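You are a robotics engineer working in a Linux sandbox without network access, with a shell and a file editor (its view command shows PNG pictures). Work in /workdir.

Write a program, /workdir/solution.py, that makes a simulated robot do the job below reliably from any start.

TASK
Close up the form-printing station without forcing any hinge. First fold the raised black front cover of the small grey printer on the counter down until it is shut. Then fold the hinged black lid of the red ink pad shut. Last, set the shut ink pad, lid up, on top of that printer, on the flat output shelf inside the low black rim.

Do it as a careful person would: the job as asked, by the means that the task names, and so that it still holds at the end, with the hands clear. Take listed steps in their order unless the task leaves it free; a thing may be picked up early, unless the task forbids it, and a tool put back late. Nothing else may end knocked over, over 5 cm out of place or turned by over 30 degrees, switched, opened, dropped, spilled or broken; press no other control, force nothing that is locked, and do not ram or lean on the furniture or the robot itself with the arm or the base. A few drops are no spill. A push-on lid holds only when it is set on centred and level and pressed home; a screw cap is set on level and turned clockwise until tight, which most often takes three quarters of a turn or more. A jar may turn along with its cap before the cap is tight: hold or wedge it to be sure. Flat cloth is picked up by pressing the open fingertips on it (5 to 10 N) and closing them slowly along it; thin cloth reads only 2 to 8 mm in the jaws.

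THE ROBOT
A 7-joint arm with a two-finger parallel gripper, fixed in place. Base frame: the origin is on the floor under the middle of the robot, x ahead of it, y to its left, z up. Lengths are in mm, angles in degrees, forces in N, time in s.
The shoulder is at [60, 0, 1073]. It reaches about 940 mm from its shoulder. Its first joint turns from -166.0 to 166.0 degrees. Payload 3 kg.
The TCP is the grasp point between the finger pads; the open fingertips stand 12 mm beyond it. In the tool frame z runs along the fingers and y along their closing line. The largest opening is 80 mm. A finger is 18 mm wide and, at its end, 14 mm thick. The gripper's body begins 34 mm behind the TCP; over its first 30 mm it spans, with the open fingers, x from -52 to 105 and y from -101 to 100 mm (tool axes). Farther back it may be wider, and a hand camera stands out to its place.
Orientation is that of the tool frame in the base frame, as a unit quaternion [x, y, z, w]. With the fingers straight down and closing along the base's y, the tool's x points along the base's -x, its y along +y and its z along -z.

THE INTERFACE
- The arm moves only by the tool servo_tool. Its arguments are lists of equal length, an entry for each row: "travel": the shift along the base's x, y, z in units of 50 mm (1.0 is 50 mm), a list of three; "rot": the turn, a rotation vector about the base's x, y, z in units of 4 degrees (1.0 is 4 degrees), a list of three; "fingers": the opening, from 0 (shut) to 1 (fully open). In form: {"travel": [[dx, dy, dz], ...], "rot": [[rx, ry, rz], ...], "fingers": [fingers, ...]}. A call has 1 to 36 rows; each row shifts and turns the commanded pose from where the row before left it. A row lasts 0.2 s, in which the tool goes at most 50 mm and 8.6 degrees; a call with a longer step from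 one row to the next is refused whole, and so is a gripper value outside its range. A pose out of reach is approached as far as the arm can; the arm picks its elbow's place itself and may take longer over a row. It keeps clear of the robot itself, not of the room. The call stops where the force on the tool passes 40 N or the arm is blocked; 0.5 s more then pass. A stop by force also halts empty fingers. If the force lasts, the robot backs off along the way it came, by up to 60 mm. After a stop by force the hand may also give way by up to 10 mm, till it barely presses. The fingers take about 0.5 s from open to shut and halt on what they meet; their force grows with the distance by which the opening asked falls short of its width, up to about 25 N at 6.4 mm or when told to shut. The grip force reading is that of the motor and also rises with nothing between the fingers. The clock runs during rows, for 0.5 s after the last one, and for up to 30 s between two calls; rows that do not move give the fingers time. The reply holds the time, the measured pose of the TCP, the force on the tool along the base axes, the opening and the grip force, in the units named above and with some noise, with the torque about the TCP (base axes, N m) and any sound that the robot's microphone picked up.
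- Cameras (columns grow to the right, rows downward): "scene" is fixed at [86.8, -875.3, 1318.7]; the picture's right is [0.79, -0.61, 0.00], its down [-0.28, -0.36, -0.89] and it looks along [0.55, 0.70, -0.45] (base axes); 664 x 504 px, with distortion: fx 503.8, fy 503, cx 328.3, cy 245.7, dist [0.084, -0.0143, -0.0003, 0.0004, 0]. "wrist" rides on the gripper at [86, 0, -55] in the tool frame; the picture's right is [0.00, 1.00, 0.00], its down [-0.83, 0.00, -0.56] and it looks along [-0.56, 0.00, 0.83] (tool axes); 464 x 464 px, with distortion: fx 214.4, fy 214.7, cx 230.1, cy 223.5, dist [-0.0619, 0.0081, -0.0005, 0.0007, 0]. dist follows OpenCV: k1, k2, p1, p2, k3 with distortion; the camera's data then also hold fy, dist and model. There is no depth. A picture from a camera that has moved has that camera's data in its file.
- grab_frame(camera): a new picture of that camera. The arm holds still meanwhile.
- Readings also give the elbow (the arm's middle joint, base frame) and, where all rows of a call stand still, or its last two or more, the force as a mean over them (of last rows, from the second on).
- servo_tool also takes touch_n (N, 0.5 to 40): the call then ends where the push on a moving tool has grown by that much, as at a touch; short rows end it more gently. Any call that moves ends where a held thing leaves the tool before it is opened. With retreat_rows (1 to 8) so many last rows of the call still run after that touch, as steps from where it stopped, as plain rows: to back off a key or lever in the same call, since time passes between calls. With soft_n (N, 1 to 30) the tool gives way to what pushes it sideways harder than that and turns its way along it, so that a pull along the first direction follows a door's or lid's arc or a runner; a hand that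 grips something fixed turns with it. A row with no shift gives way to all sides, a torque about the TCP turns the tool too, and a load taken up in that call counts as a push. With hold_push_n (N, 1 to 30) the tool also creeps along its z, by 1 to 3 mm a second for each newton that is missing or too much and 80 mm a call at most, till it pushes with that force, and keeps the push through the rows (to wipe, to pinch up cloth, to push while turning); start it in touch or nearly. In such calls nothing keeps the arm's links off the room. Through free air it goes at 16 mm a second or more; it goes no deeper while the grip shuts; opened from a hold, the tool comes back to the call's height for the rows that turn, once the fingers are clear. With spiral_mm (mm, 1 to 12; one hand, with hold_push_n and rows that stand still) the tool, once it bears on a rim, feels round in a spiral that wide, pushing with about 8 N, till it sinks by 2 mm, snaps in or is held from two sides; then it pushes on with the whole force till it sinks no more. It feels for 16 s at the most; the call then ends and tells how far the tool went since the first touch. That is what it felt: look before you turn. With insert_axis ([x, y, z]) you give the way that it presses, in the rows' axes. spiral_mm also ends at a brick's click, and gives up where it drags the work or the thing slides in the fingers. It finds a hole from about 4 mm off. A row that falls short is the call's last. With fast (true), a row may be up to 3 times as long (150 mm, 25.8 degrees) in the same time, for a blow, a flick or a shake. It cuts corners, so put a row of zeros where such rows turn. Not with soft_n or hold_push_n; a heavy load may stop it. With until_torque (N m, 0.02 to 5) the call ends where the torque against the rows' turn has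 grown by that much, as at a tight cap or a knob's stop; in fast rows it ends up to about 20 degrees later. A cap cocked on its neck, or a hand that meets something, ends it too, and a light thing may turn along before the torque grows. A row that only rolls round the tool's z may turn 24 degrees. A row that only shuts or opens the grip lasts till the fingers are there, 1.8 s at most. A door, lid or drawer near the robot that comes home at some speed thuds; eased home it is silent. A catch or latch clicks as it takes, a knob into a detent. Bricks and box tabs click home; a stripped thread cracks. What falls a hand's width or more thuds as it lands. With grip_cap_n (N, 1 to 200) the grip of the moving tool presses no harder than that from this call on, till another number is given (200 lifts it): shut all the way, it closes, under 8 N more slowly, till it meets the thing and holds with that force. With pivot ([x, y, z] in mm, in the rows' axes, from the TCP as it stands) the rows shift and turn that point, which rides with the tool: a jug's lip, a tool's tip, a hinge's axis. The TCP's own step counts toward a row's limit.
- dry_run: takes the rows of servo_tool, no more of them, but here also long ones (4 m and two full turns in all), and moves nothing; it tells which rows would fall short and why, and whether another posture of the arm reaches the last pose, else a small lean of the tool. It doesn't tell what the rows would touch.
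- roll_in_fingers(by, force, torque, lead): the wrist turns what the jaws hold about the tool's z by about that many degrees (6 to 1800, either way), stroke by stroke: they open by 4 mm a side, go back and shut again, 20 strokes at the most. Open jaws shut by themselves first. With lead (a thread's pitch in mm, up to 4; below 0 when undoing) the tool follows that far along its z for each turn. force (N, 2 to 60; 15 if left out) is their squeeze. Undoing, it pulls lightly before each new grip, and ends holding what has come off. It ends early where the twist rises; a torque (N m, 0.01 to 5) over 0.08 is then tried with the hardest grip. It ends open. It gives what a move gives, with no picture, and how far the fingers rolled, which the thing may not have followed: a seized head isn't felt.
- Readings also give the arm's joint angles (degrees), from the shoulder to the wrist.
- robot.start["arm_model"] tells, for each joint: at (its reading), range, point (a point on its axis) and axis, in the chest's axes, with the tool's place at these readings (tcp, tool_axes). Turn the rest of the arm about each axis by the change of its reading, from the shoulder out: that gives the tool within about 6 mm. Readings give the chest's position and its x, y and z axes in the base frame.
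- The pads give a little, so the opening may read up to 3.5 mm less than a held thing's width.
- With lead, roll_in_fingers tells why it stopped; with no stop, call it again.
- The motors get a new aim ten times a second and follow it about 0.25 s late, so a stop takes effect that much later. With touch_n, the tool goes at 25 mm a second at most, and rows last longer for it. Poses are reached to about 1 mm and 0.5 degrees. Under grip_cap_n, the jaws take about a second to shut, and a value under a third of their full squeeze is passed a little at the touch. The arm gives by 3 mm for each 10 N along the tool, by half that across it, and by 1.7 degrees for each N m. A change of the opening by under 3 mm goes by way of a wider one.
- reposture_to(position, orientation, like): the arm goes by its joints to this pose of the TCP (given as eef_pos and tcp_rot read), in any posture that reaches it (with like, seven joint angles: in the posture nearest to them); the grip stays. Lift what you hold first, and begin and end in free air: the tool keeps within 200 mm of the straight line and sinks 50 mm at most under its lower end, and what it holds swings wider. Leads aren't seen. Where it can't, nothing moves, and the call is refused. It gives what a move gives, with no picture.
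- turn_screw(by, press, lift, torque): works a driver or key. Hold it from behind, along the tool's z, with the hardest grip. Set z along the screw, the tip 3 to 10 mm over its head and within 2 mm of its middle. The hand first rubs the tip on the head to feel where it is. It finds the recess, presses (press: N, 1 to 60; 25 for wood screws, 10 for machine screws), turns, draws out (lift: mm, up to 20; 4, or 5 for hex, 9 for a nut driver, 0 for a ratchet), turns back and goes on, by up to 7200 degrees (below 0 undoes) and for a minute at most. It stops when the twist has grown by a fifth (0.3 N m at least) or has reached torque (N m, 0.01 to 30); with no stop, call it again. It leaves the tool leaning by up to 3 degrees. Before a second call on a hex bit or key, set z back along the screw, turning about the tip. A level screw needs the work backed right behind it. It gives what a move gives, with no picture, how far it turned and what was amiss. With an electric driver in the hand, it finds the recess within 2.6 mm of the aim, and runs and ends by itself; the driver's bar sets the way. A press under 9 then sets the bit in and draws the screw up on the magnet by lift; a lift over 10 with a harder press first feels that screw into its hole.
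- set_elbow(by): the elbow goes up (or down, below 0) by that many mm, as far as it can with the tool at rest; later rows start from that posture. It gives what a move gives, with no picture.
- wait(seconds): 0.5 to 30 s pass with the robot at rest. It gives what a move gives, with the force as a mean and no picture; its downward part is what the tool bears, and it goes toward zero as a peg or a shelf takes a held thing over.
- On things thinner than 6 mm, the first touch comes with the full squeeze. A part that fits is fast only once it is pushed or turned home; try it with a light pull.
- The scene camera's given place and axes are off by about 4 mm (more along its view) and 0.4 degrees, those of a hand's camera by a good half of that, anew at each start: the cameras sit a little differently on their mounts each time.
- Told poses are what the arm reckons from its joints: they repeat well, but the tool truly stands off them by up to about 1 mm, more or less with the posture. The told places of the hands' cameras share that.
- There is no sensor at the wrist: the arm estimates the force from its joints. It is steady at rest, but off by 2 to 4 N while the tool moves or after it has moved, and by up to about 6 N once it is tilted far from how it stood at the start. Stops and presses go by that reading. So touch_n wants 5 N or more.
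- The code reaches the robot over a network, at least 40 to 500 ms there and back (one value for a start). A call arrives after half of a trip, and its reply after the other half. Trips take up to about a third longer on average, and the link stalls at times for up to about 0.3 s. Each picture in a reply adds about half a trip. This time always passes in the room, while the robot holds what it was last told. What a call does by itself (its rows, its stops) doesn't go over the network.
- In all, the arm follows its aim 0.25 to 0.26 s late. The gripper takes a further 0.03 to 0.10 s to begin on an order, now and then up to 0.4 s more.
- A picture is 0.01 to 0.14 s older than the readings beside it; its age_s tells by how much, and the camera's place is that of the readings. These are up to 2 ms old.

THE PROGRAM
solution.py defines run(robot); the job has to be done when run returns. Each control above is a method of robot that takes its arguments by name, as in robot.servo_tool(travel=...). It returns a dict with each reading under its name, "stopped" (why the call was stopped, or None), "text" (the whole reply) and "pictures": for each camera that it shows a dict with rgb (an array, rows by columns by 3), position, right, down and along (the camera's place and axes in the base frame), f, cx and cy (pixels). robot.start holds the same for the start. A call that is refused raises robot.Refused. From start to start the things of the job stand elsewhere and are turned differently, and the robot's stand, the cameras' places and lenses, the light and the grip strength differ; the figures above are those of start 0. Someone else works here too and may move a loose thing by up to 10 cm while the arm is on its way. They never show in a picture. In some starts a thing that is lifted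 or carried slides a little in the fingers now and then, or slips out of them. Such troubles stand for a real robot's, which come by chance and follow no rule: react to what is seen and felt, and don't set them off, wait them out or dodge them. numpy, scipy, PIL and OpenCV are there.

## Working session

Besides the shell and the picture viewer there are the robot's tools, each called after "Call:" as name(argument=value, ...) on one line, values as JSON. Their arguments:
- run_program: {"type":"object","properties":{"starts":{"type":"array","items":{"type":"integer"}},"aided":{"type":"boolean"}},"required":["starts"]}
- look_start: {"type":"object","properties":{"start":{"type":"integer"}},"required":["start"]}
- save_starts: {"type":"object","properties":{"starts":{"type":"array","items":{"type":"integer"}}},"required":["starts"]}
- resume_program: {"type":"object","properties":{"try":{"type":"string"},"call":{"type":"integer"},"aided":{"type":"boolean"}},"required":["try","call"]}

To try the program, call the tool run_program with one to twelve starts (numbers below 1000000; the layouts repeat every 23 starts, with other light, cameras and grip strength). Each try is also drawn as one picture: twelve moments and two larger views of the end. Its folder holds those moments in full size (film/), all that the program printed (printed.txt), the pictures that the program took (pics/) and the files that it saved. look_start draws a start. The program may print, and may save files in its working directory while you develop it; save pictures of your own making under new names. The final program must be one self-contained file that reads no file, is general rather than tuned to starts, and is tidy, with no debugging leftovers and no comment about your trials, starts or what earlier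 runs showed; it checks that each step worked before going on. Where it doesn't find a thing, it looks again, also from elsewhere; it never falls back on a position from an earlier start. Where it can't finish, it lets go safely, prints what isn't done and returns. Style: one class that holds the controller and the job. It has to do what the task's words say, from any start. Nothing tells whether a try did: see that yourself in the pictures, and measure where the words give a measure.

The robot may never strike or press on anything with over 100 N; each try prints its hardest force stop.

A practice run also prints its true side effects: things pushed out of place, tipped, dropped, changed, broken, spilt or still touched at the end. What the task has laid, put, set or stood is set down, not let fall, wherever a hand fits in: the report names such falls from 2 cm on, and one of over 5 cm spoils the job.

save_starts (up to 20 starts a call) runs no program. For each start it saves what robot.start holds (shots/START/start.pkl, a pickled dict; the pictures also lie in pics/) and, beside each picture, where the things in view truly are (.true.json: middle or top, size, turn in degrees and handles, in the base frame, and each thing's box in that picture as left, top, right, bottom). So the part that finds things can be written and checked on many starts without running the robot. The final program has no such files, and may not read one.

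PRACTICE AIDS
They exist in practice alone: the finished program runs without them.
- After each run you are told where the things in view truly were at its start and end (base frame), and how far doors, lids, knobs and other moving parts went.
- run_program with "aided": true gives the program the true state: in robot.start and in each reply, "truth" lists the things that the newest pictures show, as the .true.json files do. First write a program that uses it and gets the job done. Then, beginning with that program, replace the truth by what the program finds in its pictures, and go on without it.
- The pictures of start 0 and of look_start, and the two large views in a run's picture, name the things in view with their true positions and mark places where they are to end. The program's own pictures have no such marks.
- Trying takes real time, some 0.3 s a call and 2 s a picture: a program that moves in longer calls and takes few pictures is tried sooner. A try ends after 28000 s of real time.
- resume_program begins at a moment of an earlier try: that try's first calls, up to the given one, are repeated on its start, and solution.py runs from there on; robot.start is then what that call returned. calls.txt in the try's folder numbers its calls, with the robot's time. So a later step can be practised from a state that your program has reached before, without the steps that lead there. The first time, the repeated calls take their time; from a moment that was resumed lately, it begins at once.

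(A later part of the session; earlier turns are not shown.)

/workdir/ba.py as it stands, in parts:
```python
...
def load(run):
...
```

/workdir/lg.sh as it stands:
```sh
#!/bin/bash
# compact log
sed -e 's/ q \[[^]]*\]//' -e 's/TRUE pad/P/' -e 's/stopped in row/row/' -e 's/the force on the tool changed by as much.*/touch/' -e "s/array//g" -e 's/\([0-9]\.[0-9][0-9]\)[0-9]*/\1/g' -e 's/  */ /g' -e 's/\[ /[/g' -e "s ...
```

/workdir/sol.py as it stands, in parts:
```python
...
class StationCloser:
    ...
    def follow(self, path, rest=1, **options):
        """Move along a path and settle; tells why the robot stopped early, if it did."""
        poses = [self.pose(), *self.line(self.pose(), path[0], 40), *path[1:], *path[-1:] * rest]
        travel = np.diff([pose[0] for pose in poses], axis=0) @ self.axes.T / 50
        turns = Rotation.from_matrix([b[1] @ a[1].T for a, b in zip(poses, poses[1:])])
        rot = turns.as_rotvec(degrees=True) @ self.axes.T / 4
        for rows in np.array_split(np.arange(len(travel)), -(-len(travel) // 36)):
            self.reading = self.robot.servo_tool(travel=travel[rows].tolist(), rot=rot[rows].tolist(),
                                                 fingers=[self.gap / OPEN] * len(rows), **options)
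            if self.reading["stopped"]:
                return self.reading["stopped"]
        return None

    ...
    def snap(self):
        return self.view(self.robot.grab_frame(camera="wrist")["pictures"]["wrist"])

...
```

Call:
run_program(starts=[112,113,114,115,116,117,118,119,120,121,122,127])

```text
start 112: the program ran to its end; ended at 186 s after 65 calls; force stops 0; side effects: none; picture: runs/028_start112/film.png
truly, at the start (base frame, mm): printer cover middle [340.0, 722.0, 937.0], turned to 80.0 degrees (shut 0.0, open 135.0); ink pad lid middle [354.0, 575.0, 802.0], turned to 105.0 degrees (shut 0.0, open 178.0); ink pad middle [370.0, 526.0, 766.0], turned 18.0 degrees; printer output shelf top [205.0, 856.0, 931.0], turned -45.0 degrees
truly, at the end (base frame, mm): printer cover middle [320.0, 743.0, 871.0], turned to -0.0 degrees (shut 0.0, open 135.0); ink pad lid middle [194.0, 834.0, 945.0], turned to -0.0 degrees (shut 0.0, open 178.0); ink pad middle [194.0, 834.0, 937.0], turned 45.0 degrees; printer output shelf top [205.0, 856.0, 931.0], turned -45.0 degrees; form printer middle [284.0, 795.0, 857.0], turned -45.0 degrees; paper guide middle [305.0, 648.0, 813.0], slid to 0.0 (shut 0.0, open 34.0); printer power switch middle [248.0, 581.0, 789.0], turned to -12.0 degrees (shut -12.0, open 12.0); print key middle [318.0, 997.0, 932.0], slid to -0.0 (shut 0.0, open 2.0); copy key middle [-290.0, 728.0, 986.0], slid to -0.0 (shut 0.0, open 2.0); form printer plug middle [303.0, 1103.0, 1060.0], turned -45.0 degrees
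truly, parts that move: printer cover turns from 0 (shut) to 135 (open) degrees: 80 at the start, -0 to 80 on the way, -0 at the end; ink pad lid turns from 0 (shut) to 178 (open) degrees: 105 at the start, -0 to 105.5 on the way, -0 at the end; paper guide slides from 0 (shut) to 34 (open) mm: 0 at the start, 0 to 0 on the way, 0 at the end; printer power switch turns from -12 (shut) to 12 (open) degrees: -12 at the start, -12 to -12 on the way, -12 at the end; print key slides from 0 (shut) to 2 (open) mm: -0 at the start, -0 to -0 on the way, -0 at the end; copy key slides from 0 (shut) to 2 (open) mm: -0 at the start, -0 to -0 on the way, -0 at the end
Done: the cover and the ink pad are shut, and the pad lies on the output shelf.

start 113: the program ran to its end; ended at 212 s after 71 calls; force stops 0; side effects: none; picture: runs/028_start113/film.png
truly, at the start (base frame, mm): printer cover middle [802.0, 270.0, 937.0], turned to 80.0 degrees (shut 0.0, open 135.0); ink pad lid middle [620.0, 120.0, 802.0], turned to 105.1 degrees (shut 0.0, open 178.0); ink pad middle [672.0, 120.0, 766.0], turned 90.0 degrees; printer output shelf top [800.0, 460.0, 931.0], turned -90.0 degrees; copy key middle [360.0, 720.0, 986.0], slid to -0.0 (shut 0.0, open 2.0)
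truly, at the end (base frame, mm): printer cover middle [802.0, 298.0, 871.0], turned to -0.0 degrees (shut 0.0, open 135.0); ink pad lid middle [751.0, 453.0, 945.0], turned to -0.0 degrees (shut 0.0, open 178.0); ink pad middle [751.0, 453.0, 937.0], turned -180.0 degrees; printer output shelf top [800.0, 460.0, 931.0], turned -90.0 degrees; form printer middle [813.0, 361.0, 857.0], turned -90.0 degrees; paper guide middle [724.0, 242.0, 813.0], slid to 0.0 (shut 0.0, open 34.0); printer power switch middle [636.0, 235.0, 789.0], turned to -12.0 degrees (shut -12.0, open 12.0); print key middle [980.0, 480.0, 932.0], slid to -0.0 (shut 0.0, open 2.0); form printer plug middle [1044.0, 565.0, 1060.0], turned -90.0 degrees
truly, parts that move: printer cover turns from 0 (shut) to 135 (open) degrees: 80 at the start, -0 to 80 on the way, -0 at the end; ink pad lid turns from 0 (shut) to 178 (open) degrees: 105.1 at the start, -0 to 106.2 on the way, -0 at the end; copy key slides from 0 (shut) to 2 (open) mm: -0 at the start, -0 to -0 on the way, -0 at the end; paper guide slides from 0 (shut) to 34 (open) mm: 0 at the start, 0 to 0 on the way, 0 at the end; printer power switch turns from -12 (shut) to 12 (open) degrees: -12 at the start, -12 to -12 on the way, -12 at the end; print key slides from 0 (shut) to 2 (open) mm: -0 at the start, -0 to -0 on the way, -0 at the end; copier lid turns from 0 (shut) to 80 (open) degrees: -0 at the start, -0 to -0 on the way, -0 at the end
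Done: the cover and the ink pad are shut, and the pad lies on the output shelf.

start 114: the program ran to its end; ended at 140 s after 40 calls; force stops 0; side effects: none; picture: runs/028_start114/film.png
truly, at the start (base frame, mm): printer cover middle [752.0, 170.0, 937.0], turned to 80.0 degrees (shut 0.0, open 135.0); ink pad lid middle [578.0, 27.0, 802.0], turned to 105.1 degrees (shut 0.0, open 178.0); ink pad middle [627.0, 10.0, 766.0], turned 70.0 degrees; printer output shelf top [750.0, 360.0, 931.0], turned -90.0 degrees; fish skin crisp middle [605.0, -159.0, 793.0], turned 162.0 degrees; fish skin crisp middle [569.0, -172.0, 784.0], turned -144.0 degrees; fish skin crisp middle [625.0, -120.0, 798.0], turned -153.0 degrees; fish skin crisp middle [577.0, -164.0, 781.0], turned -137.0 degrees; fish skin crisp middle [639.0, -154.0, 797.0], turned -148.0 degrees; fish skin crisp middle [641.0, -194.0, 799.0], turned 166.0 degrees; fish skin crisp middle [656.0, -161.0, 803.0], turned -153.0 degrees; fish skin crisp middle [608.0, -174.0, 784.0], turned 178.0 degrees; fish skin crisp middle [628.0, -141.0, 789.0], turned -172.0 degrees; fish skin crisp middle [605.0, -131.0, 781.0], turned -141.0 degrees; fish skin crisp middle [656.0, -135.0, 802.0], turned -172.0 degrees; fish skin crisp middle [631.0, -166.0, 789.0], turned 172.0 degrees
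truly, at the end (base frame, mm): printer cover middle [752.0, 198.0, 871.0], turned to -0.0 degrees (shut 0.0, open 135.0); ink pad lid middle [753.0, 352.0, 945.0], turned to -0.0 degrees (shut 0.0, open 178.0); ink pad middle [753.0, 352.0, 937.0], turned 0.0 degrees; printer output shelf top [750.0, 360.0, 931.0], turned -90.0 degrees; form printer middle [763.0, 261.0, 857.0], turned -90.0 degrees; print key middle [930.0, 380.0, 932.0], slid to -0.0 (shut 0.0, open 2.0); form printer plug middle [994.0, 465.0, 1060.0], turned -90.0 degrees; paper guide middle [674.0, 143.0, 813.0], slid to 0.0 (shut 0.0, open 34.0); printer power switch middle [586.0, 135.0, 789.0], turned to -12.0 degrees (shut -12.0, open 12.0); form printer cord middle [969.0, 462.0, 859.0]; wad of forms middle [869.0, -63.0, 1014.0], turned -90.0 degrees; top sheet of the pile middle [877.0, -64.0, 1030.0], its own corners [[765.0, 71.0, 1005.0], [757.0, -190.0, 1056.0], [988.0, -198.0, 1058.0], [997.0, 66.0, 1027.0]], 100% lying open; wad of forms middle [886.0, -63.0, 999.0], turned -90.0 degrees
truly, parts that move: printer cover turns from 0 (shut) to 135 (open) degrees: 80 at the start, -0 to 80 on the way, -0 at the end; ink pad lid turns from 0 (shut) to 178 (open) degrees: 105.1 at the start, -0 to 105.1 on the way, -0 at the end; paper guide slides from 0 (shut) to 34 (open) mm: 0 at the start, 0 to 0 on the way, 0 at the end; print key slides from 0 (shut) to 2 (open) mm: -0 at the start, -0 to -0 on the way, -0 at the end; printer power switch turns from -12 (shut) to 12 (open) degrees: -12 at the start, -12 to -12 on the way, -12 at the end
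Done: the cover and the ink pad are shut, and the pad lies on the output shelf.

start 115: the program ran to its end; ended at 122 s after 40 calls; force stops 0; side effects: none; picture: runs/028_start115/film.png
truly, at the start (base frame, mm): printer cover middle [652.0, -411.0, 937.0], turned to 80.0 degrees (shut 0.0, open 135.0); ink pad lid middle [479.0, -521.0, 802.0], turned to 105.1 degrees (shut 0.0, open 178.0); ink pad middle [480.0, -469.0, 766.0], turned 179.0 degrees; printer output shelf top [785.0, -276.0, 931.0], turned -135.0 degrees; printer power switch middle [510.0, -319.0, 789.0], turned to -12.0 degrees (shut -12.0, open 12.0)
truly, at the end (base frame, mm): printer cover middle [672.0, -391.0, 871.0], turned to -0.0 degrees (shut 0.0, open 135.0); ink pad lid middle [779.0, -280.0, 945.0], turned to -0.0 degrees (shut 0.0, open 178.0); ink pad middle [779.0, -280.0, 937.0], turned 135.0 degrees; printer output shelf top [785.0, -276.0, 931.0], turned -135.0 degrees; form printer middle [724.0, -355.0, 857.0], turned -135.0 degrees; print key middle [926.0, -389.0, 932.0], slid to -0.0 (shut 0.0, open 2.0); form printer plug middle [1032.0, -374.0, 1060.0], turned -135.0 degrees; paper guide middle [578.0, -376.0, 813.0], slid to 0.0 (shut 0.0, open 34.0); printer power switch middle [510.0, -319.0, 789.0], turned to -12.0 degrees (shut -12.0, open 12.0); form printer cord middle [1011.0, -358.0, 859.0]; wad of forms middle [570.0, -659.0, 1014.0], turned -135.0 degrees; top sheet of the pile middle [575.0, -665.0, 1030.0], its own corners [[591.0, -490.0, 1005.0], [401.0, -669.0, 1056.0], [559.0, -839.0, 1058.0], [752.0, -658.0, 1027.0]], 100% lying open; wad of forms middle [582.0, -672.0, 999.0], turned -135.0 degrees
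truly, parts that move: printer cover turns from 0 (shut) to 135 (open) degrees: 80 at the start, -0 to 80 on the way, -0 at the end; ink pad lid turns from 0 (shut) to 178 (open) degrees: 105.1 at the start, -0 to 105.1 on the way, -0 at the end; printer power switch turns from -12 (shut) to 12 (open) degrees: -12 at the start, -12 to -12 on the way, -12 at the end; paper guide slides from 0 (shut) to 34 (open) mm: 0 at the start, 0 to 0 on the way, 0 at the end; print key slides from 0 (shut) to 2 (open) mm: -0 at the start, -0 to -0 on the way, -0 at the end
Done: the cover and the ink pad are shut, and the pad lies on the output shelf.

start 116: the program ran to its end; ended at 165 s after 62 calls; force stops 0; side effects: none; picture: runs/028_start116/film.png
truly, at the start (base frame, mm): printer cover middle [802.0, 320.0, 937.0], turned to 80.0 degrees (shut 0.0, open 135.0); ink pad lid middle [742.0, 157.0, 802.0], turned to 105.1 degrees (shut 0.0, open 178.0); ink pad middle [691.0, 148.0, 766.0], turned -80.0 degrees; printer output shelf top [800.0, 510.0, 931.0], turned -90.0 degrees; top sheet of the pile middle [927.0, 86.0, 1030.0], its own corners [[815.0, 221.0, 1005.0], [807.0, -40.0, 1056.0], [1038.0, -48.0, 1058.0], [1047.0, 216.0, 1027.0]], 100% lying open; fish skin crisp middle [655.0, -9.0, 793.0], turned 162.0 degrees; fish skin crisp middle [675.0, 30.0, 798.0], turned -153.0 degrees; fish skin crisp middle [619.0, -22.0, 784.0], turned -144.0 degrees; fish skin crisp middle [689.0, -4.0, 797.0], turned -148.0 degrees; fish skin crisp middle [627.0, -14.0, 781.0], turned -137.0 degrees; wad of forms middle [919.0, 87.0, 1014.0], turned -90.0 degrees; fish skin crisp middle [706.0, -11.0, 803.0], turned -153.0 degrees; fish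 skin crisp middle [691.0, -44.0, 799.0], turned 166.0 degrees; fish skin crisp middle [706.0, 15.0, 802.0], turned -172.0 degrees; fish skin crisp middle [678.0, 9.0, 789.0], turned -172.0 degrees; fish skin crisp middle [658.0, -24.0, 784.0], turned 178.0 degrees
truly, at the end (base frame, mm): printer cover middle [802.0, 348.0, 871.0], turned to -0.0 degrees (shut 0.0, open 135.0); ink pad lid middle [774.0, 500.0, 945.0], turned to -0.0 degrees (shut 0.0, open 178.0); ink pad middle [774.0, 500.0, 937.0], turned 0.0 degrees; printer output shelf top [800.0, 510.0, 931.0], turned -90.0 degrees; form printer middle [813.0, 411.0, 857.0], turned -90.0 degrees; paper guide middle [724.0, 293.0, 813.0], slid to 0.0 (shut 0.0, open 34.0); printer power switch middle [636.0, 285.0, 789.0], turned to -12.0 degrees (shut -12.0, open 12.0); print key middle [980.0, 530.0, 932.0], slid to -0.0 (shut 0.0, open 2.0); form printer plug middle [1044.0, 615.0, 1060.0], turned -90.0 degrees; copier lid middle [634.0, 930.0, 1005.0], turned to -0.0 degrees (shut 0.0, open 80.0); form printer cord middle [1019.0, 612.0, 859.0]
truly, parts that move: printer cover turns from 0 (shut) to 135 (open) degrees: 80 at the start, -0 to 80 on the way, -0 at the end; ink pad lid turns from 0 (shut) to 178 (open) degrees: 105.1 at the start, -0 to 105.1 on the way, -0 at the end; paper guide slides from 0 (shut) to 34 (open) mm: 0 at the start, 0 to 0 on the way, 0 at the end; printer power switch turns from -12 (shut) to 12 (open) degrees: -12 at the start, -12 to -12 on the way, -12 at the end; print key slides from 0 (shut) to 2 (open) mm: -0 at the start, -0 to -0 on the way, -0 at the end; copier lid turns from 0 (shut) to 80 (open) degrees: -0 at the start, -0 to -0 on the way, -0 at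 the end
Done: the cover and the ink pad are shut, and the pad lies on the output shelf.
The pad left the fingers on the way and looks alike either way up: check that its lid is on top.

start 117: the program ran to its end; ended at 164 s after 56 calls; force stops 0; side effects: none; picture: runs/028_start117/film.png
truly, at the start (base frame, mm): printer cover middle [320.0, -802.0, 937.0], turned to 80.0 degrees (shut 0.0, open 135.0); ink pad lid middle [125.0, -733.0, 802.0], turned to 105.1 degrees (shut 0.0, open 178.0); ink pad middle [173.0, -713.0, 766.0], turned 113.0 degrees; printer output shelf top [510.0, -800.0, 931.0], turned 180.0 degrees; wrapped sweet middle [-131.0, -632.0, 779.0], turned 98.0 degrees; wrapped sweet middle [-119.0, -645.0, 788.0], turned 138.0 degrees; salted egg crisp middle [-254.0, -653.0, 788.0], turned 120.0 degrees; salted egg crisp middle [-225.0, -661.0, 788.0], turned 132.0 degrees; wrapped sweet middle [-130.0, -659.0, 783.0], turned 126.0 degrees; salted egg crisp middle [-262.0, -633.0, 774.0], turned 148.0 degrees; wrapped sweet middle [-142.0, -675.0, 792.0], turned 168.0 degrees; salted egg crisp middle [-247.0, -646.0, 777.0], turned 125.0 degrees; salted egg crisp middle [-266.0, -651.0, 783.0], turned 155.0 degrees; fish skin crisp middle [-22.0, -619.0, 784.0], turned 126.0 degrees; salted egg crisp middle [-228.0, -670.0, 785.0], turned 130.0 degrees; salted egg crisp middle [-270.0, -644.0, 776.0], turned 139.0 degrees
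truly, at the end (base frame, mm): printer cover middle [348.0, -802.0, 871.0], turned to -0.0 degrees (shut 0.0, open 135.0); ink pad lid middle [503.0, -754.0, 945.0], turned to -0.0 degrees (shut 0.0, open 178.0); ink pad middle [503.0, -754.0, 937.0], turned -90.0 degrees; printer output shelf top [510.0, -800.0, 931.0], turned 180.0 degrees; form printer middle [411.0, -813.0, 857.0], turned 180.0 degrees; paper guide middle [292.0, -724.0, 813.0], slid to 0.0 (shut 0.0, open 34.0); printer power switch middle [285.0, -636.0, 789.0], turned to -12.0 degrees (shut -12.0, open 12.0); print key middle [530.0, -980.0, 932.0], slid to -0.0 (shut 0.0, open 2.0); form printer plug middle [615.0, -1044.0, 1060.0], turned 180.0 degrees; copier lid middle [930.0, -635.0, 1005.0], turned to -0.0 degrees (shut 0.0, open 80.0); form printer cord middle [611.0, -1019.0, 859.0]
truly, parts that move: printer cover turns from 0 (shut) to 135 (open) degrees: 80 at the start, -0 to 80 on the way, -0 at the end; ink pad lid turns from 0 (shut) to 178 (open) degrees: 105.1 at the start, -0 to 105.1 on the way, -0 at the end; paper guide slides from 0 (shut) to 34 (open) mm: 0 at the start, 0 to 0 on the way, 0 at the end; printer power switch turns from -12 (shut) to 12 (open) degrees: -12 at the start, -12 to -12 on the way, -12 at the end; print key slides from 0 (shut) to 2 (open) mm: -0 at the start, -0 to -0 on the way, -0 at the end; copier lid turns from 0 (shut) to 80 (open) degrees: -0 at the start, -0 to -0 on the way, -0 at the end
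Done: the cover and the ink pad are shut, and the pad lies on the output shelf.

start 118: the program ran to its end; ended at 156 s after 48 calls; force stops 0; side effects: none; picture: runs/028_start118/film.png
truly, at the start (base frame, mm): printer cover middle [340.0, 722.0, 937.0], turned to 80.0 degrees (shut 0.0, open 135.0); ink pad lid middle [357.0, 505.0, 802.0], turned to 105.1 degrees (shut 0.0, open 178.0); ink pad middle [400.0, 533.0, 766.0], turned 123.0 degrees; printer output shelf top [205.0, 856.0, 931.0], turned -45.0 degrees
truly, at the end (base frame, mm): printer cover middle [320.0, 743.0, 871.0], turned to -0.0 degrees (shut 0.0, open 135.0); ink pad lid middle [175.0, 816.0, 945.0], turned to -0.0 degrees (shut 0.0, open 178.0); ink pad middle [175.0, 816.0, 937.0], turned -135.0 degrees; printer output shelf top [205.0, 856.0, 931.0], turned -45.0 degrees; form printer middle [284.0, 795.0, 857.0], turned -45.0 degrees; paper guide middle [305.0, 648.0, 813.0], slid to 0.0 (shut 0.0, open 34.0); printer power switch middle [248.0, 581.0, 789.0], turned to -12.0 degrees (shut -12.0, open 12.0); print key middle [318.0, 997.0, 932.0], slid to -0.0 (shut 0.0, open 2.0); copy key middle [-290.0, 728.0, 986.0], slid to -0.0 (shut 0.0, open 2.0); form printer plug middle [303.0, 1103.0, 1060.0], turned -45.0 degrees; copier lid middle [-209.0, 1035.0, 1005.0], turned to -0.0 degrees (shut 0.0, open 80.0); form printer cord middle [287.0, 1082.0, 859.0]
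truly, parts that move: printer cover turns from 0 (shut) to 135 (open) degrees: 80 at the start, -0 to 80 on the way, -0 at the end; ink pad lid turns from 0 (shut) to 178 (open) degrees: 105.1 at the start, -0 to 105.1 on the way, -0 at the end; paper guide slides from 0 (shut) to 34 (open) mm: 0 at the start, 0 to 0 on the way, 0 at the end; printer power switch turns from -12 (shut) to 12 (open) degrees: -12 at the start, -12 to -12 on the way, -12 at the end; print key slides from 0 (shut) to 2 (open) mm: -0 at the start, -0 to -0 on the way, -0 at the end; copier lid turns from 0 (shut) to 80 (open) degrees: -0 at the start, -0 to -0 on the way, -0 at the end; copy key slides from 0 (shut) to 2 (open) mm: -0 at the start, -0 to -0 on the way, -0 at the end
Done: the cover and the ink pad are shut, and the pad lies on the output shelf.

start 119: the program ran to its end; ended at 184 s after 58 calls; force stops 0; side effects: none; picture: runs/028_start119/film.png
truly, at the start (base frame, mm): printer cover middle [482.0, 652.0, 937.0], turned to 80.0 degrees (shut 0.0, open 135.0); ink pad lid middle [560.0, 453.0, 802.0], turned to 105.1 degrees (shut 0.0, open 178.0); ink pad middle [512.0, 471.0, 766.0], turned -111.0 degrees; printer output shelf top [346.0, 785.0, 931.0], turned -45.0 degrees; fish skin crisp middle [594.0, 280.0, 784.0], turned -99.0 degrees; fish skin crisp middle [594.0, 292.0, 781.0], turned -92.0 degrees; fish skin crisp middle [611.0, 315.0, 793.0], turned -153.0 degrees
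truly, at the end (base frame, mm): printer cover middle [462.0, 672.0, 871.0], turned to -0.0 degrees (shut 0.0, open 135.0); ink pad lid middle [336.0, 763.0, 945.0], turned to -0.0 degrees (shut 0.0, open 178.0); ink pad middle [336.0, 763.0, 937.0], turned 45.0 degrees; printer output shelf top [346.0, 785.0, 931.0], turned -45.0 degrees; form printer middle [426.0, 724.0, 857.0], turned -45.0 degrees; paper guide middle [447.0, 577.0, 813.0], slid to 0.0 (shut 0.0, open 34.0); printer power switch middle [390.0, 510.0, 789.0], turned to -12.0 degrees (shut -12.0, open 12.0); print key middle [460.0, 926.0, 932.0], slid to -0.0 (shut 0.0, open 2.0); wad of forms middle [730.0, 570.0, 1014.0], turned -45.0 degrees; top sheet of the pile middle [736.0, 575.0, 1030.0], its own corners [[561.0, 591.0, 1005.0], [740.0, 401.0, 1056.0], [910.0, 559.0, 1058.0], [729.0, 752.0, 1027.0]], 100% lying open; form printer plug middle [445.0, 1032.0, 1060.0], turned -45.0 degrees; wad of forms middle [726.0, 579.0, 944.0], turned -45.0 degrees; wad of forms middle [742.0, 582.0, 999.0], turned -45.0 degrees; wad of forms middle [737.0, 581.0, 986.0], turned -45.0 degrees; wad of forms middle [730.0, 578.0, 970.0], turned -45.0 degrees; wad of forms middle [726.0, 579.0, 922.0], turned -45.0 degrees
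truly, parts that move: printer cover turns from 0 (shut) to 135 (open) degrees: 80 at the start, -0 to 80 on the way, -0 at the end; ink pad lid turns from 0 (shut) to 178 (open) degrees: 105.1 at the start, -0 to 105.1 on the way, -0 at the end; paper guide slides from 0 (shut) to 34 (open) mm: 0 at the start, 0 to 0 on the way, 0 at the end; printer power switch turns from -12 (shut) to 12 (open) degrees: -12 at the start, -12 to -12 on the way, -12 at the end; print key slides from 0 (shut) to 2 (open) mm: -0 at the start, -0 to -0 on the way, -0 at the end
Done: the cover and the ink pad are shut, and the pad lies on the output shelf.

start 120: the program ran to its end; ended at 164 s after 45 calls; force stops 0; side effects: none; picture: runs/028_start120/film.png
truly, at the start (base frame, mm): printer cover middle [793.0, -270.0, 937.0], turned to 80.0 degrees (shut 0.0, open 135.0); ink pad lid middle [548.0, -263.0, 802.0], turned to 105.1 degrees (shut 0.0, open 178.0); ink pad middle [581.0, -303.0, 766.0], turned 39.0 degrees; printer output shelf top [926.0, -134.0, 931.0], turned -135.0 degrees; wrapped sweet middle [372.0, -470.0, 788.0], turned -177.0 degrees; wrapped sweet middle [377.0, -507.0, 792.0], turned -147.0 degrees; wrapped sweet middle [354.0, -468.0, 779.0], turned 143.0 degrees; wrapped sweet middle [406.0, -493.0, 794.0], turned 116.0 degrees; fish skin crisp middle [422.0, -382.0, 784.0], turned 171.0 degrees; wrapped sweet middle [374.0, -487.0, 783.0], turned 171.0 degrees; fish skin crisp middle [458.0, -449.0, 799.0], turned 121.0 degrees; fish skin crisp middle [457.0, -398.0, 793.0], turned 117.0 degrees; wrapped sweet middle [404.0, -481.0, 783.0], turned 121.0 degrees; wrapped sweet middle [438.0, -483.0, 792.0], turned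 130.0 degrees; fish skin crisp middle [433.0, -382.0, 781.0], turned 178.0 degrees; fish skin crisp middle [464.0, -470.0, 796.0], turned 143.0 degrees
truly, at the end (base frame, mm): printer cover middle [813.0, -250.0, 871.0], turned to -0.0 degrees (shut 0.0, open 135.0); ink pad lid middle [905.0, -124.0, 945.0], turned to -0.0 degrees (shut 0.0, open 178.0); ink pad middle [905.0, -124.0, 937.0], turned 135.0 degrees; printer output shelf top [926.0, -134.0, 931.0], turned -135.0 degrees; form printer middle [865.0, -214.0, 857.0], turned -135.0 degrees; paper guide middle [719.0, -235.0, 813.0], slid to 0.0 (shut 0.0, open 34.0); printer power switch middle [651.0, -177.0, 789.0], turned to -12.0 degrees (shut -12.0, open 12.0); print key middle [1068.0, -247.0, 932.0], slid to -0.0 (shut 0.0, open 2.0); form printer plug middle [1173.0, -233.0, 1060.0], turned -135.0 degrees
truly, parts that move: printer cover turns from 0 (shut) to 135 (open) degrees: 80 at the start, -0 to 80 on the way, -0 at the end; ink pad lid turns from 0 (shut) to 178 (open) degrees: 105.1 at the start, -0 to 105.1 on the way, -0 at the end; copy key slides from 0 (shut) to 2 (open) mm: -0 at the start, -0 to -0 on the way, -0 at the end; paper guide slides from 0 (shut) to 34 (open) mm: 0 at the start, 0 to 0 on the way, 0 at the end; printer power switch turns from -12 (shut) to 12 (open) degrees: -12 at the start, -12 to -12 on the way, -12 at the end; print key slides from 0 (shut) to 2 (open) mm: -0 at the start, -0 to -0 on the way, -0 at the end
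Done: the cover and the ink pad are shut, and the pad lies on the output shelf.

start 121: the program ran to its end; ended at 154 s after 48 calls; force stops 0; side effects: none; picture: runs/028_start121/film.png
truly, at the start (base frame, mm): printer cover middle [752.0, 270.0, 937.0], turned to 80.0 degrees (shut 0.0, open 135.0); ink pad lid middle [625.0, 19.0, 802.0], turned to 105.1 degrees (shut 0.0, open 178.0); ink pad middle [628.0, 71.0, 766.0], turned 177.0 degrees; printer output shelf top [750.0, 460.0, 931.0], turned -90.0 degrees; copy key middle [310.0, 720.0, 986.0], slid to -0.0 (shut 0.0, open 2.0)
truly, at the end (base frame, mm): printer cover middle [752.0, 298.0, 871.0], turned to -0.0 degrees (shut 0.0, open 135.0); ink pad lid middle [752.0, 454.0, 945.0], turned to -0.0 degrees (shut 0.0, open 178.0); ink pad middle [752.0, 454.0, 937.0], turned -180.0 degrees; printer output shelf top [750.0, 460.0, 931.0], turned -90.0 degrees; form printer middle [763.0, 361.0, 857.0], turned -90.0 degrees; paper guide middle [674.0, 243.0, 813.0], slid to 0.0 (shut 0.0, open 34.0); print key middle [930.0, 480.0, 932.0], slid to -0.0 (shut 0.0, open 2.0); form printer plug middle [994.0, 565.0, 1060.0], turned -90.0 degrees
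truly, parts that move: printer cover turns from 0 (shut) to 135 (open) degrees: 80 at the start, -0 to 80 on the way, -0 at the end; ink pad lid turns from 0 (shut) to 178 (open) degrees: 105.1 at the start, -0 to 105.1 on the way, -0 at the end; copy key slides from 0 (shut) to 2 (open) mm: -0 at the start, -0 to -0 on the way, -0 at the end; paper guide slides from 0 (shut) to 34 (open) mm: 0 at the start, 0 to 0 on the way, 0 at the end; print key slides from 0 (shut) to 2 (open) mm: -0 at the start, -0 to -0 on the way, -0 at the end; printer power switch turns from -12 (shut) to 12 (open) degrees: -12 at the start, -12 to -12 on the way, -12 at the end
Done: the cover and the ink pad are shut, and the pad lies on the output shelf.

start 122: the program ran to its end; ended at 152 s after 49 calls; force stops 0; side effects: none; picture: runs/028_start122/film.png
truly, at the start (base frame, mm): printer cover middle [411.0, 652.0, 937.0], turned to 80.0 degrees (shut 0.0, open 135.0); ink pad lid middle [530.0, 463.0, 802.0], turned to 105.1 degrees (shut 0.0, open 178.0); ink pad middle [479.0, 472.0, 766.0], turned -101.0 degrees; printer output shelf top [276.0, 785.0, 931.0], turned -45.0 degrees; printer power switch middle [319.0, 510.0, 789.0], turned to -12.0 degrees (shut -12.0, open 12.0); paper guide middle [376.0, 577.0, 813.0], slid to 0.0 (shut 0.0, open 34.0); form printer middle [355.0, 724.0, 857.0], turned -45.0 degrees
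truly, at the end (base frame, mm): printer cover middle [391.0, 672.0, 871.0], turned to -0.0 degrees (shut 0.0, open 135.0); ink pad lid middle [264.0, 760.0, 945.0], turned to -0.0 degrees (shut 0.0, open 178.0); ink pad middle [264.0, 760.0, 937.0], turned 45.0 degrees; printer output shelf top [276.0, 785.0, 931.0], turned -45.0 degrees; form printer middle [355.0, 724.0, 857.0], turned -45.0 degrees; print key middle [389.0, 926.0, 932.0], slid to -0.0 (shut 0.0, open 2.0); form printer plug middle [374.0, 1032.0, 1060.0], turned -45.0 degrees; paper guide middle [376.0, 577.0, 813.0], slid to 0.0 (shut 0.0, open 34.0); printer power switch middle [319.0, 510.0, 789.0], turned to -12.0 degrees (shut -12.0, open 12.0); form printer cord middle [358.0, 1011.0, 859.0]; wad of forms middle [659.0, 570.0, 1014.0], turned -45.0 degrees; top sheet of the pile middle [665.0, 575.0, 1030.0], its own corners [[490.0, 591.0, 1005.0], [669.0, 401.0, 1056.0], [839.0, 559.0, 1058.0], [659.0, 752.0, 1027.0]], 100% lying open; wad of forms middle [672.0, 582.0, 999.0], turned -45.0 degrees
truly, parts that move: printer cover turns from 0 (shut) to 135 (open) degrees: 80 at the start, -0 to 80 on the way, -0 at the end; ink pad lid turns from 0 (shut) to 178 (open) degrees: 105.1 at the start, -0 to 105.1 on the way, -0 at the end; printer power switch turns from -12 (shut) to 12 (open) degrees: -12 at the start, -12 to -12 on the way, -12 at the end; paper guide slides from 0 (shut) to 34 (open) mm: 0 at the start, 0 to 0 on the way, 0 at the end; print key slides from 0 (shut) to 2 (open) mm: -0 at the start, -0 to -0 on the way, -0 at the end
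Done: the cover and the ink pad are shut, and the pad lies on the output shelf.

start 127: the program ran to its end; ended at 153 s after 50 calls; force stops 0; side effects: none; picture: runs/028_start127/film.png
truly, at the start (base frame, mm): printer cover middle [752.0, 270.0, 937.0], turned to 80.0 degrees (shut 0.0, open 135.0); ink pad lid middle [708.0, 104.0, 802.0], turned to 105.1 degrees (shut 0.0, open 178.0); ink pad middle [656.0, 103.0, 766.0], turned -89.0 degrees; printer output shelf top [750.0, 460.0, 931.0], turned -90.0 degrees
truly, at the end (base frame, mm): printer cover middle [752.0, 298.0, 871.0], turned to -0.0 degrees (shut 0.0, open 135.0); ink pad lid middle [752.0, 453.0, 945.0], turned to -0.0 degrees (shut 0.0, open 178.0); ink pad middle [752.0, 453.0, 937.0], turned 0.0 degrees; printer output shelf top [750.0, 460.0, 931.0], turned -90.0 degrees; form printer middle [763.0, 361.0, 857.0], turned -90.0 degrees; paper guide middle [674.0, 243.0, 813.0], slid to 0.0 (shut 0.0, open 34.0); printer power switch middle [586.0, 235.0, 789.0], turned to -12.0 degrees (shut -12.0, open 12.0); print key middle [930.0, 480.0, 932.0], slid to -0.0 (shut 0.0, open 2.0); copy key middle [310.0, 720.0, 986.0], slid to -0.0 (shut 0.0, open 2.0); form printer plug middle [994.0, 565.0, 1060.0], turned -90.0 degrees
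truly, parts that move: printer cover turns from 0 (shut) to 135 (open) degrees: 80 at the start, -0 to 80 on the way, -0 at the end; ink pad lid turns from 0 (shut) to 178 (open) degrees: 105.1 at the start, -0 to 105.1 on the way, -0 at the end; paper guide slides from 0 (shut) to 34 (open) mm: 0 at the start, 0 to 0 on the way, 0 at the end; printer power switch turns from -12 (shut) to 12 (open) degrees: -12 at the start, -12 to -12 on the way, -12 at the end; print key slides from 0 (shut) to 2 (open) mm: -0 at the start, -0 to -0 on the way, -0 at the end; copy key slides from 0 (shut) to 2 (open) mm: -0 at the start, -0 to -0 on the way, -0 at the end
Done: the cover and the ink pad are shut, and the pad lies on the output shelf.
```

View /workdir/runs/028_start116/film.png

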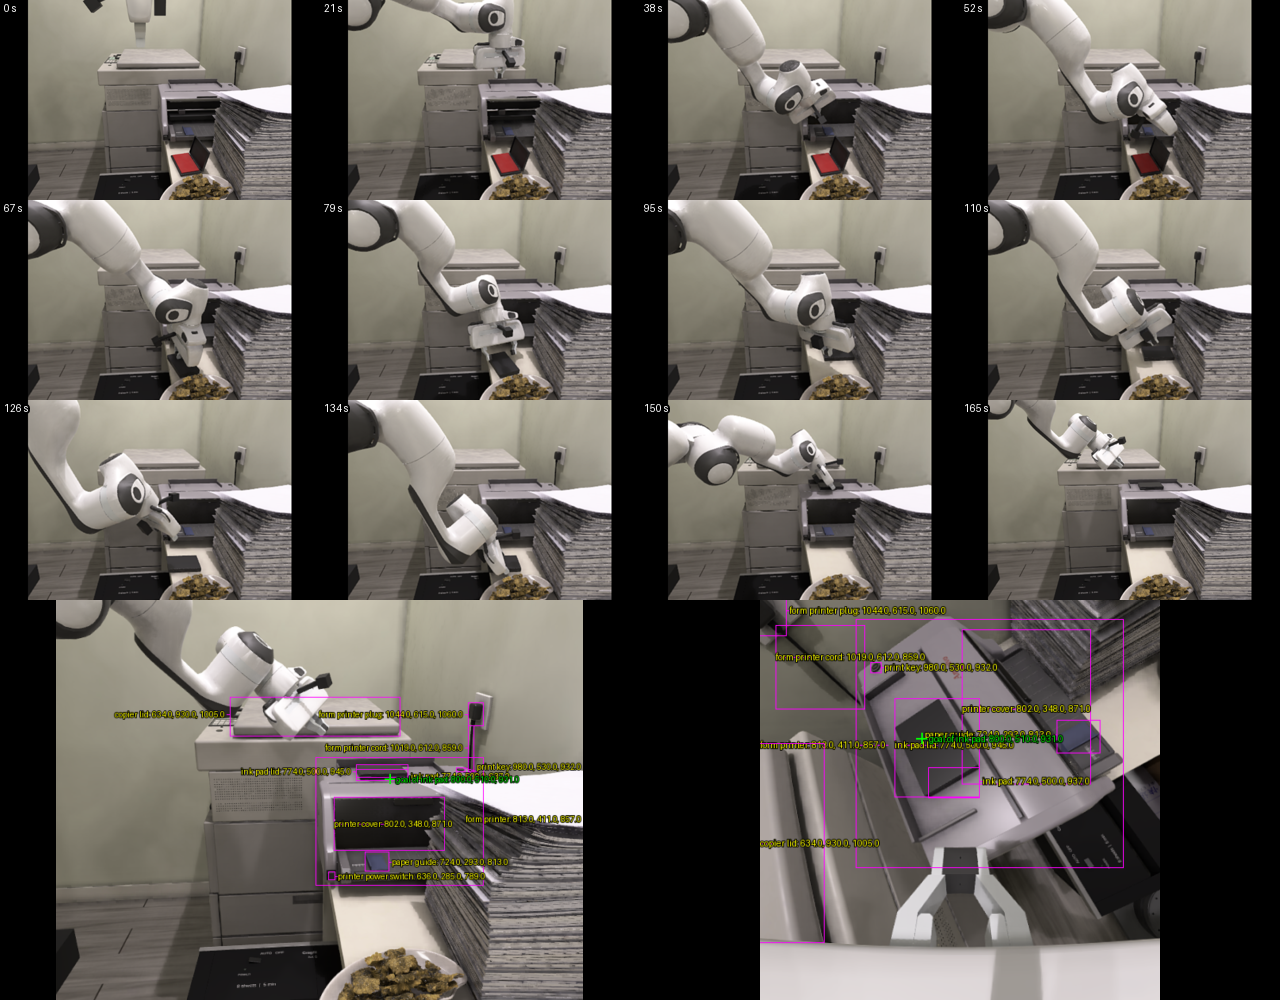

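View /workdir/runs/028_start113/film.png

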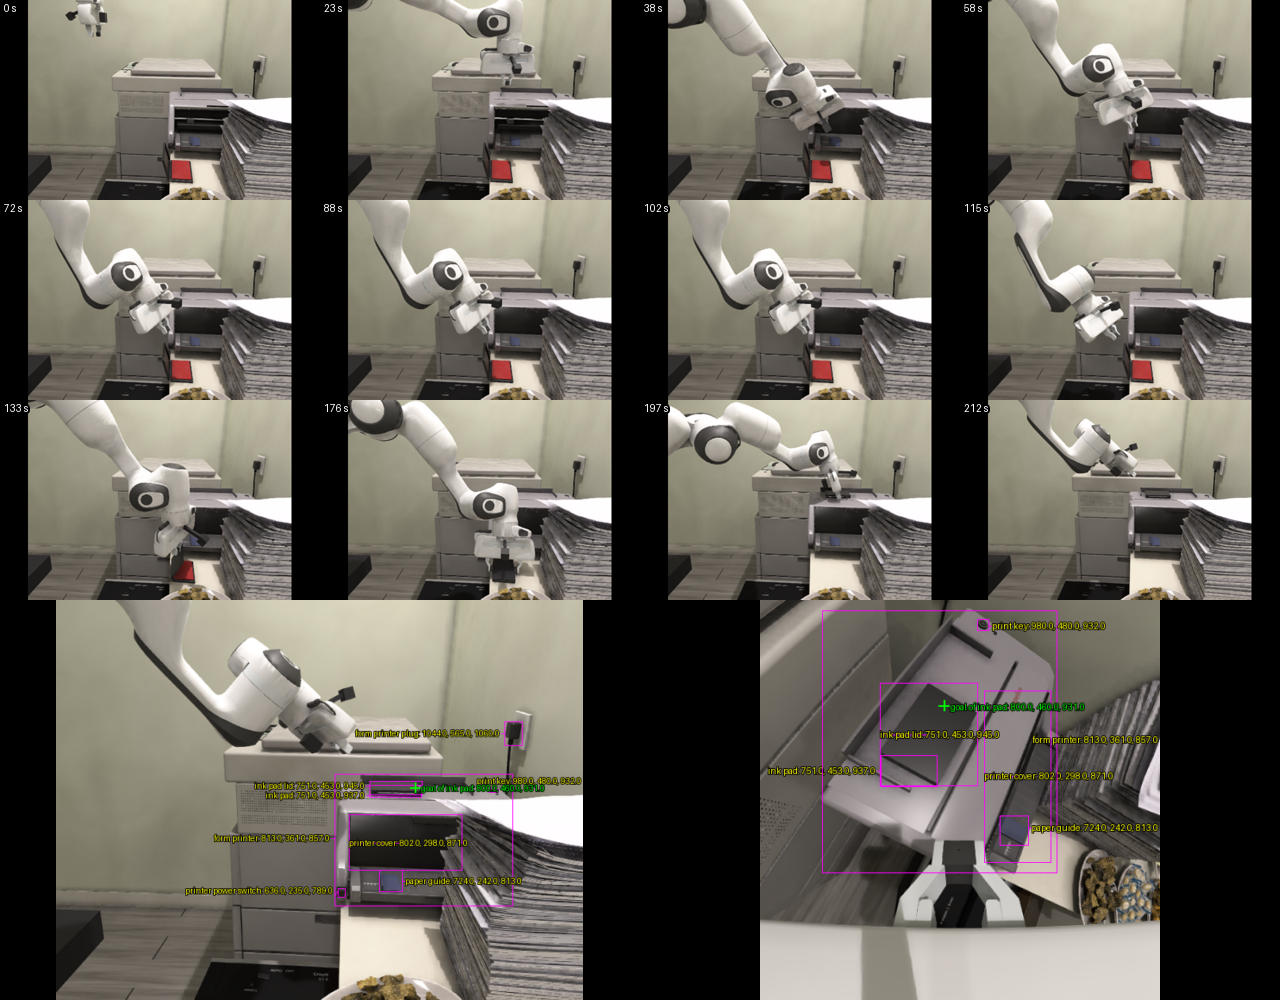

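```bash
cd /workdir && python3 - <<'E'
import json,glob,numpy as np
for g in glob.glob('shots/0/**/*.true.json',recursive=True):
    d=json.load(open(g));d=d if isinstance(d,list) else d.get('things',d)
    for t in d:
        if t['name']=='printer output shelf': sh=t
print({k:v for k,v in sh.items() if k!='box'})
R={112:(194,834,45,205,856,-45),113:(751,453,-180,800,460,-90),114:(753,352,0,750,360,-90),115:(779,-280,135,785,-276,-135),116:(774,500,0,800,510,-90),117:(503,-754,-90,510,-800,180),118:(175,816,-135,205,856,-45),119:(336,763,45,346,785,-45),120:(905,-124,135,926,-134,-135),121:(752,454,-180,750,460,-90),122:(264,760,45,276,785,-45),127:(752,453,0,750,460,-90)}
rot=lambda a:np.array([[np.cos(a),-np.sin(a)],[np.sin(a),np.cos(a)]])
for s,(x,y,a,X,Y,A) in R.items():
    c=np.array([[i*55,j*36] for i in(-1,1) for j in(-1,1)])@rot(np.radians(a)).T+[x-X,y-Y]
    c=c@rot(np.radians(A));print(s,abs(c).max(0).round(),end='; ')
E
cmp sol.py solution.py && echo same
```

```text
{'name': 'printer output shelf', 'top': [785.0, -276.0, 931.0], 'size': [108.0, 236.0], 'yaw': -135.0}
112 [44. 78.]; 113 [ 43. 104.]; 114 [44. 58.]; 115 [43. 56.]; 116 [46. 81.]; 117 [ 43. 101.]; 118 [ 43. 104.]; 119 [44. 78.]; 120 [44. 77.]; 121 [42. 57.]; 122 [45. 81.]; 127 [43. 57.]; same
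```

```bash
cd /workdir && sed -n 9,44p runs/028_start113/calls.txt | awk '{printf "%s | ", $0} END{print ""}' | sed 's/servo_tool/s/g; s/grab_frame/G/g'; ls runs/028_start113/pics | grep png | tr '\n' ' '; cat sol.py dbg.py > solution.py
```

```text
9 39.4 s s | 10 42.3 s s | 11 42.6 s G | 12 46.1 s set_elbow | 13 50.5 s s | 14 50.8 s G | 15 53.7 s s | 16 55.3 s s | 17 57.8 s s | 18 58.1 s G | 19 64.6 s s | 20 64.9 s G | 21 67.8 s s | 22 69.4 s s | 23 71.7 s s | 24 72.0 s G | 25 75.5 s set_elbow | 26 80.3 s s | 27 80.6 s G | 28 83.4 s s | 29 85.0 s s | 30 87.5 s s | 31 87.8 s G | 32 95.3 s s | 33 95.6 s G | 34 98.3 s s | 35 100.0 s s | 36 102.4 s s | 37 102.7 s G | 38 109.0 s s | 39 109.4 s G | 40 114.9 s s | 41 115.2 s G | 42 119.2 s set_elbow | 43 124.5 s s | 44 124.9 s G | 
000_scene.png 000_wrist.png 004_wrist.png 015_wrist.png 020_wrist.png 025_wrist.png 028_wrist.png 033_wrist.png 037_wrist.png 042_wrist.png 045_wrist.png 050_wrist.png 053_wrist.png 056_wrist.png 060_wrist.png 062_wrist.png 070_wrist.png 075_wrist.png 094_wrist.png 
```

Call:
run_program(starts=[113], aided=true)

```text
start 113: the program ran to its end; ended at 161 s after 62 calls; force stops 0; side effects: none; picture: runs/029_start113/film.png
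truly, at the start (base frame, mm): printer cover middle [802.0, 270.0, 937.0], turned to 80.0 degrees (shut 0.0, open 135.0); ink pad lid middle [620.0, 120.0, 802.0], turned to 105.1 degrees (shut 0.0, open 178.0); ink pad middle [672.0, 120.0, 766.0], turned 90.0 degrees; printer output shelf top [800.0, 460.0, 931.0], turned -90.0 degrees; copy key middle [360.0, 720.0, 986.0], slid to -0.0 (shut 0.0, open 2.0)
truly, at the end (base frame, mm): printer cover middle [802.0, 298.0, 871.0], turned to -0.0 degrees (shut 0.0, open 135.0); ink pad lid middle [680.0, 120.0, 774.0], turned to -0.0 degrees (shut 0.0, open 178.0); ink pad middle [680.0, 120.0, 766.0], turned 89.0 degrees; printer output shelf top [800.0, 460.0, 931.0], turned -90.0 degrees; fish skin crisp middle [706.0, -5.0, 797.0], turned -155.0 degrees; paper guide middle [724.0, 242.0, 813.0], slid to 0.0 (shut 0.0, open 34.0); printer power switch middle [636.0, 235.0, 789.0], turned to -12.0 degrees (shut -12.0, open 12.0); fish skin crisp middle [693.0, -19.0, 790.0], turned -162.0 degrees; fish skin crisp middle [675.0, -20.0, 798.0], turned -153.0 degrees; fish skin crisp middle [727.0, -16.0, 792.0], turned -149.0 degrees; fish skin crisp middle [724.0, -11.0, 779.0], turned -179.0 degrees; fish skin crisp middle [706.0, -35.0, 802.0], turned -172.0 degrees; fish skin crisp middle [765.0, -12.0, 775.0], turned 140.0 degrees; fish skin crisp middle [655.0, -31.0, 781.0], turned -141.0 degrees; fish skin crisp middle [678.0, -41.0, 789.0], turned -172.0 degrees; fish skin crisp middle [703.0, -43.0, 790.0], turned -164.0 degrees
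truly, parts that move: printer cover turns from 0 (shut) to 135 (open) degrees: 80 at the start, -0 to 80 on the way, -0 at the end; ink pad lid turns from 0 (shut) to 178 (open) degrees: 105.1 at the start, -0 to 106.6 on the way, -0 at the end; copy key slides from 0 (shut) to 2 (open) mm: -0 at the start, -0 to -0 on the way, -0 at the end; paper guide slides from 0 (shut) to 34 (open) mm: 0 at the start, 0 to 0 on the way, 0 at the end; printer power switch turns from -12 (shut) to 12 (open) degrees: -12 at the start, -12 to -12 on the way, -12 at the end; print key slides from 0 (shut) to 2 (open) mm: -0 at the start, -0 to -0 on the way, -0 at the end; copier lid turns from 0 (shut) to 80 (open) degrees: -0 at the start, -0 to -0 on the way, -0 at the end
Stopped: the ink pad's lid wouldn't shut. Not done: shut the ink pad; set the ink pad on the shelf.
```

```bash
cd /workdir && cp sol.py solution.py; ./lg.sh 029_start113 175 | grep -v -E '^(eef_pos|tcp_rot|contact_force|moment|finger_|joint ang|elbow)' | sed -E 's/ cov [-0-9.]+//; s/ tilt 0//' | sed -n 15,50p
```

```text
spot_pad {foot: ([207.5, -128.5, 760. ]), yaw: 180.06, angle: 87.0, share: 0.86} P [206.7 -128.2 766. ] yaw 180 lid 105.1
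plan {room: 11.79} 1.7 s
 t46.9 n6 at [207.5 -199.2 874.5] F [-1.2 0.6 -1. ] gap 0.0 P [206.7 -128.2 766. ] yaw 180 lid 105.1 
stayed True {foot: ([206.7, -127.8, 760. ]), yaw: 179.75, angle: 87.0, share: 0.78} P [206.7 -128.2 766. ] yaw 180 lid 105.1
 t49.9 n6 {touch_n: 8} at [207.7 -199. 850.5] F [-1.6 -2.2 3.6] gap 0.0 P [206.7 -127.2 766. ] yaw 180 lid 105.3 STOP row 7: touch
 t51.5 n3 at [208. -200.3 874.5] F [-0.7 0.5 -0.7] gap 0.0 P [206.7 -127.2 766. ] yaw 180 lid 105.5 
fold False shut pose [207.5 -106.4 791.1]
 t53.9 n6 at [164.6 -160.8 916.3] F [-2.6 -0.6 -1.6] gap 0.0 P [206.7 -127.2 766. ] yaw 180 lid 105.5 
spot_pad {foot: ([206.7, -127.3, 760. ]), yaw: 179.93, angle: 87.5, share: 0.86} P [206.7 -127.2 766. ] yaw 180 lid 105.5
plan {room: 10.73} 1.8 s
 t60.9 n6 at [207.1 -199.4 873.8] F [-1. 0.7 0.7] gap 0.0 P [206.7 -127.2 766. ] yaw 180 lid 105.5 
stayed True {foot: ([206. , -126.6, 760. ]), yaw: 179.93, angle: 87.5, share: 0.78} P [206.7 -127.2 766. ] yaw 180 lid 105.5
 t63.9 n6 {touch_n: 8} at [206.9 -198.6 850.6] F [-0.2 -0.7 2.5] gap 0.0 P [206.7 -127.2 766. ] yaw 180 lid 105.1 STOP row 7: touch
 t65.5 n3 at [206.1 -199.5 872.9] F [-1.4 0.1 -1.5] gap 0.0 P [206.7 -127.2 766. ] yaw 180 lid 105.3 
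fold False shut pose [206.7 -105.2 791.1]
 t68.0 n6 at [165.9 -161.2 917.3] F [-2. -1.3 -1.6] gap 0.0 P [206.7 -127.2 766. ] yaw 180 lid 105.3 
spot_pad {foot: ([206.5, -127.1, 760. ]), yaw: 180.0, angle: 87.5, share: 0.88} P [206.7 -127.2 766. ] yaw 180 lid 105.3
plan {room: 10.51} 2.0 s
 t75.0 n6 at [206.4 -199. 873.9] F [-0.8 0. 0.4] gap 0.0 P [206.7 -127.2 766. ] yaw 180 lid 105.3 
stayed True {foot: ([206.3, -126.5, 760. ]), yaw: 180.05, angle: 87.5, share: 0.78} P [206.7 -127.2 766. ] yaw 180 lid 105.3
 t77.9 n6 {touch_n: 8} at [206.9 -197.9 850.8] F [-1.7 0.1 2.5] gap 0.0 P [206.7 -127.2 766. ] yaw 180 lid 104.7 STOP row 7: touch
 t79.5 n3 at [206.2 -199.2 872.9] F [-0.4 -0.3 -0.7] gap 0.0 P [206.7 -127.2 766. ] yaw 180 lid 105.5 
fold False shut pose [206.5 -105. 791.1]
 t82.0 n6 at [166.4 -161.1 916.4] F [-1.5 0.2 -2.3] gap 0.0 P [206.7 -127.2 766. ] yaw 180 lid 105.5 
spot_pad {foot: ([204.4, -127.5, 760. ]), yaw: 180.11, angle: 14.5, share: 0.72} P [206.7 -127.2 766. ] yaw 180 lid 105.5
plan {room: 14} 1.5 s
 t87.5 n5 at [203.7 -112.3 847. ] F [-1.2 -0.6 -0.2] gap 0.0 P [206.7 -127.2 766. ] yaw 180 lid 105.5 
stayed True {foot: ([207.1, -127.7, 760. ]), yaw: 179.55, angle: 14.5, share: 0.82} P [206.7 -127.2 766. ] yaw 180 lid 105.5
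 t90.5 n6 {touch_n: 8} at [204.1 -112.6 818.7] F [-2. -0.3 0.6] gap 0.0 P [206.7 -126.2 766. ] yaw 180 lid 106.3 STOP row 7: touch
 t92.1 n3 at [205.3 -112.5 846.9] F [-1.2 -0.6 -0.1] gap 0.0 P [206.7 -126.2 766. ] yaw 180 lid 106.4 
fold False shut pose [205.8 -104.9 790.5]
 t94.4 n5 at [188.9 -184. 910.1] F [-1.8 -1.6 -1.3] gap 0.0 P [206.7 -126.2 766. ] yaw 180 lid 106.4 
spot_pad {foot: ([206.2, -126.1, 760. ]), yaw: 179.95, angle: 88.5, share: 0.88} P [206.7 -126.2 766. ] yaw 180 lid 106.4
plan {room: 14} 1.7 s
 t101.6 n6 at [205.5 -197.2 873.3] F [-1.3 0.7 -0.4] gap 0.0 P [206.7 -126.2 766. ] yaw 180 lid 106.4 
stayed True {foot: ([206.6, -126. , 760. ]), yaw: 180.36, angle: 88.5, share: 0.71} P [206.7 -126.2 766. ] yaw 180 lid 106.4
```

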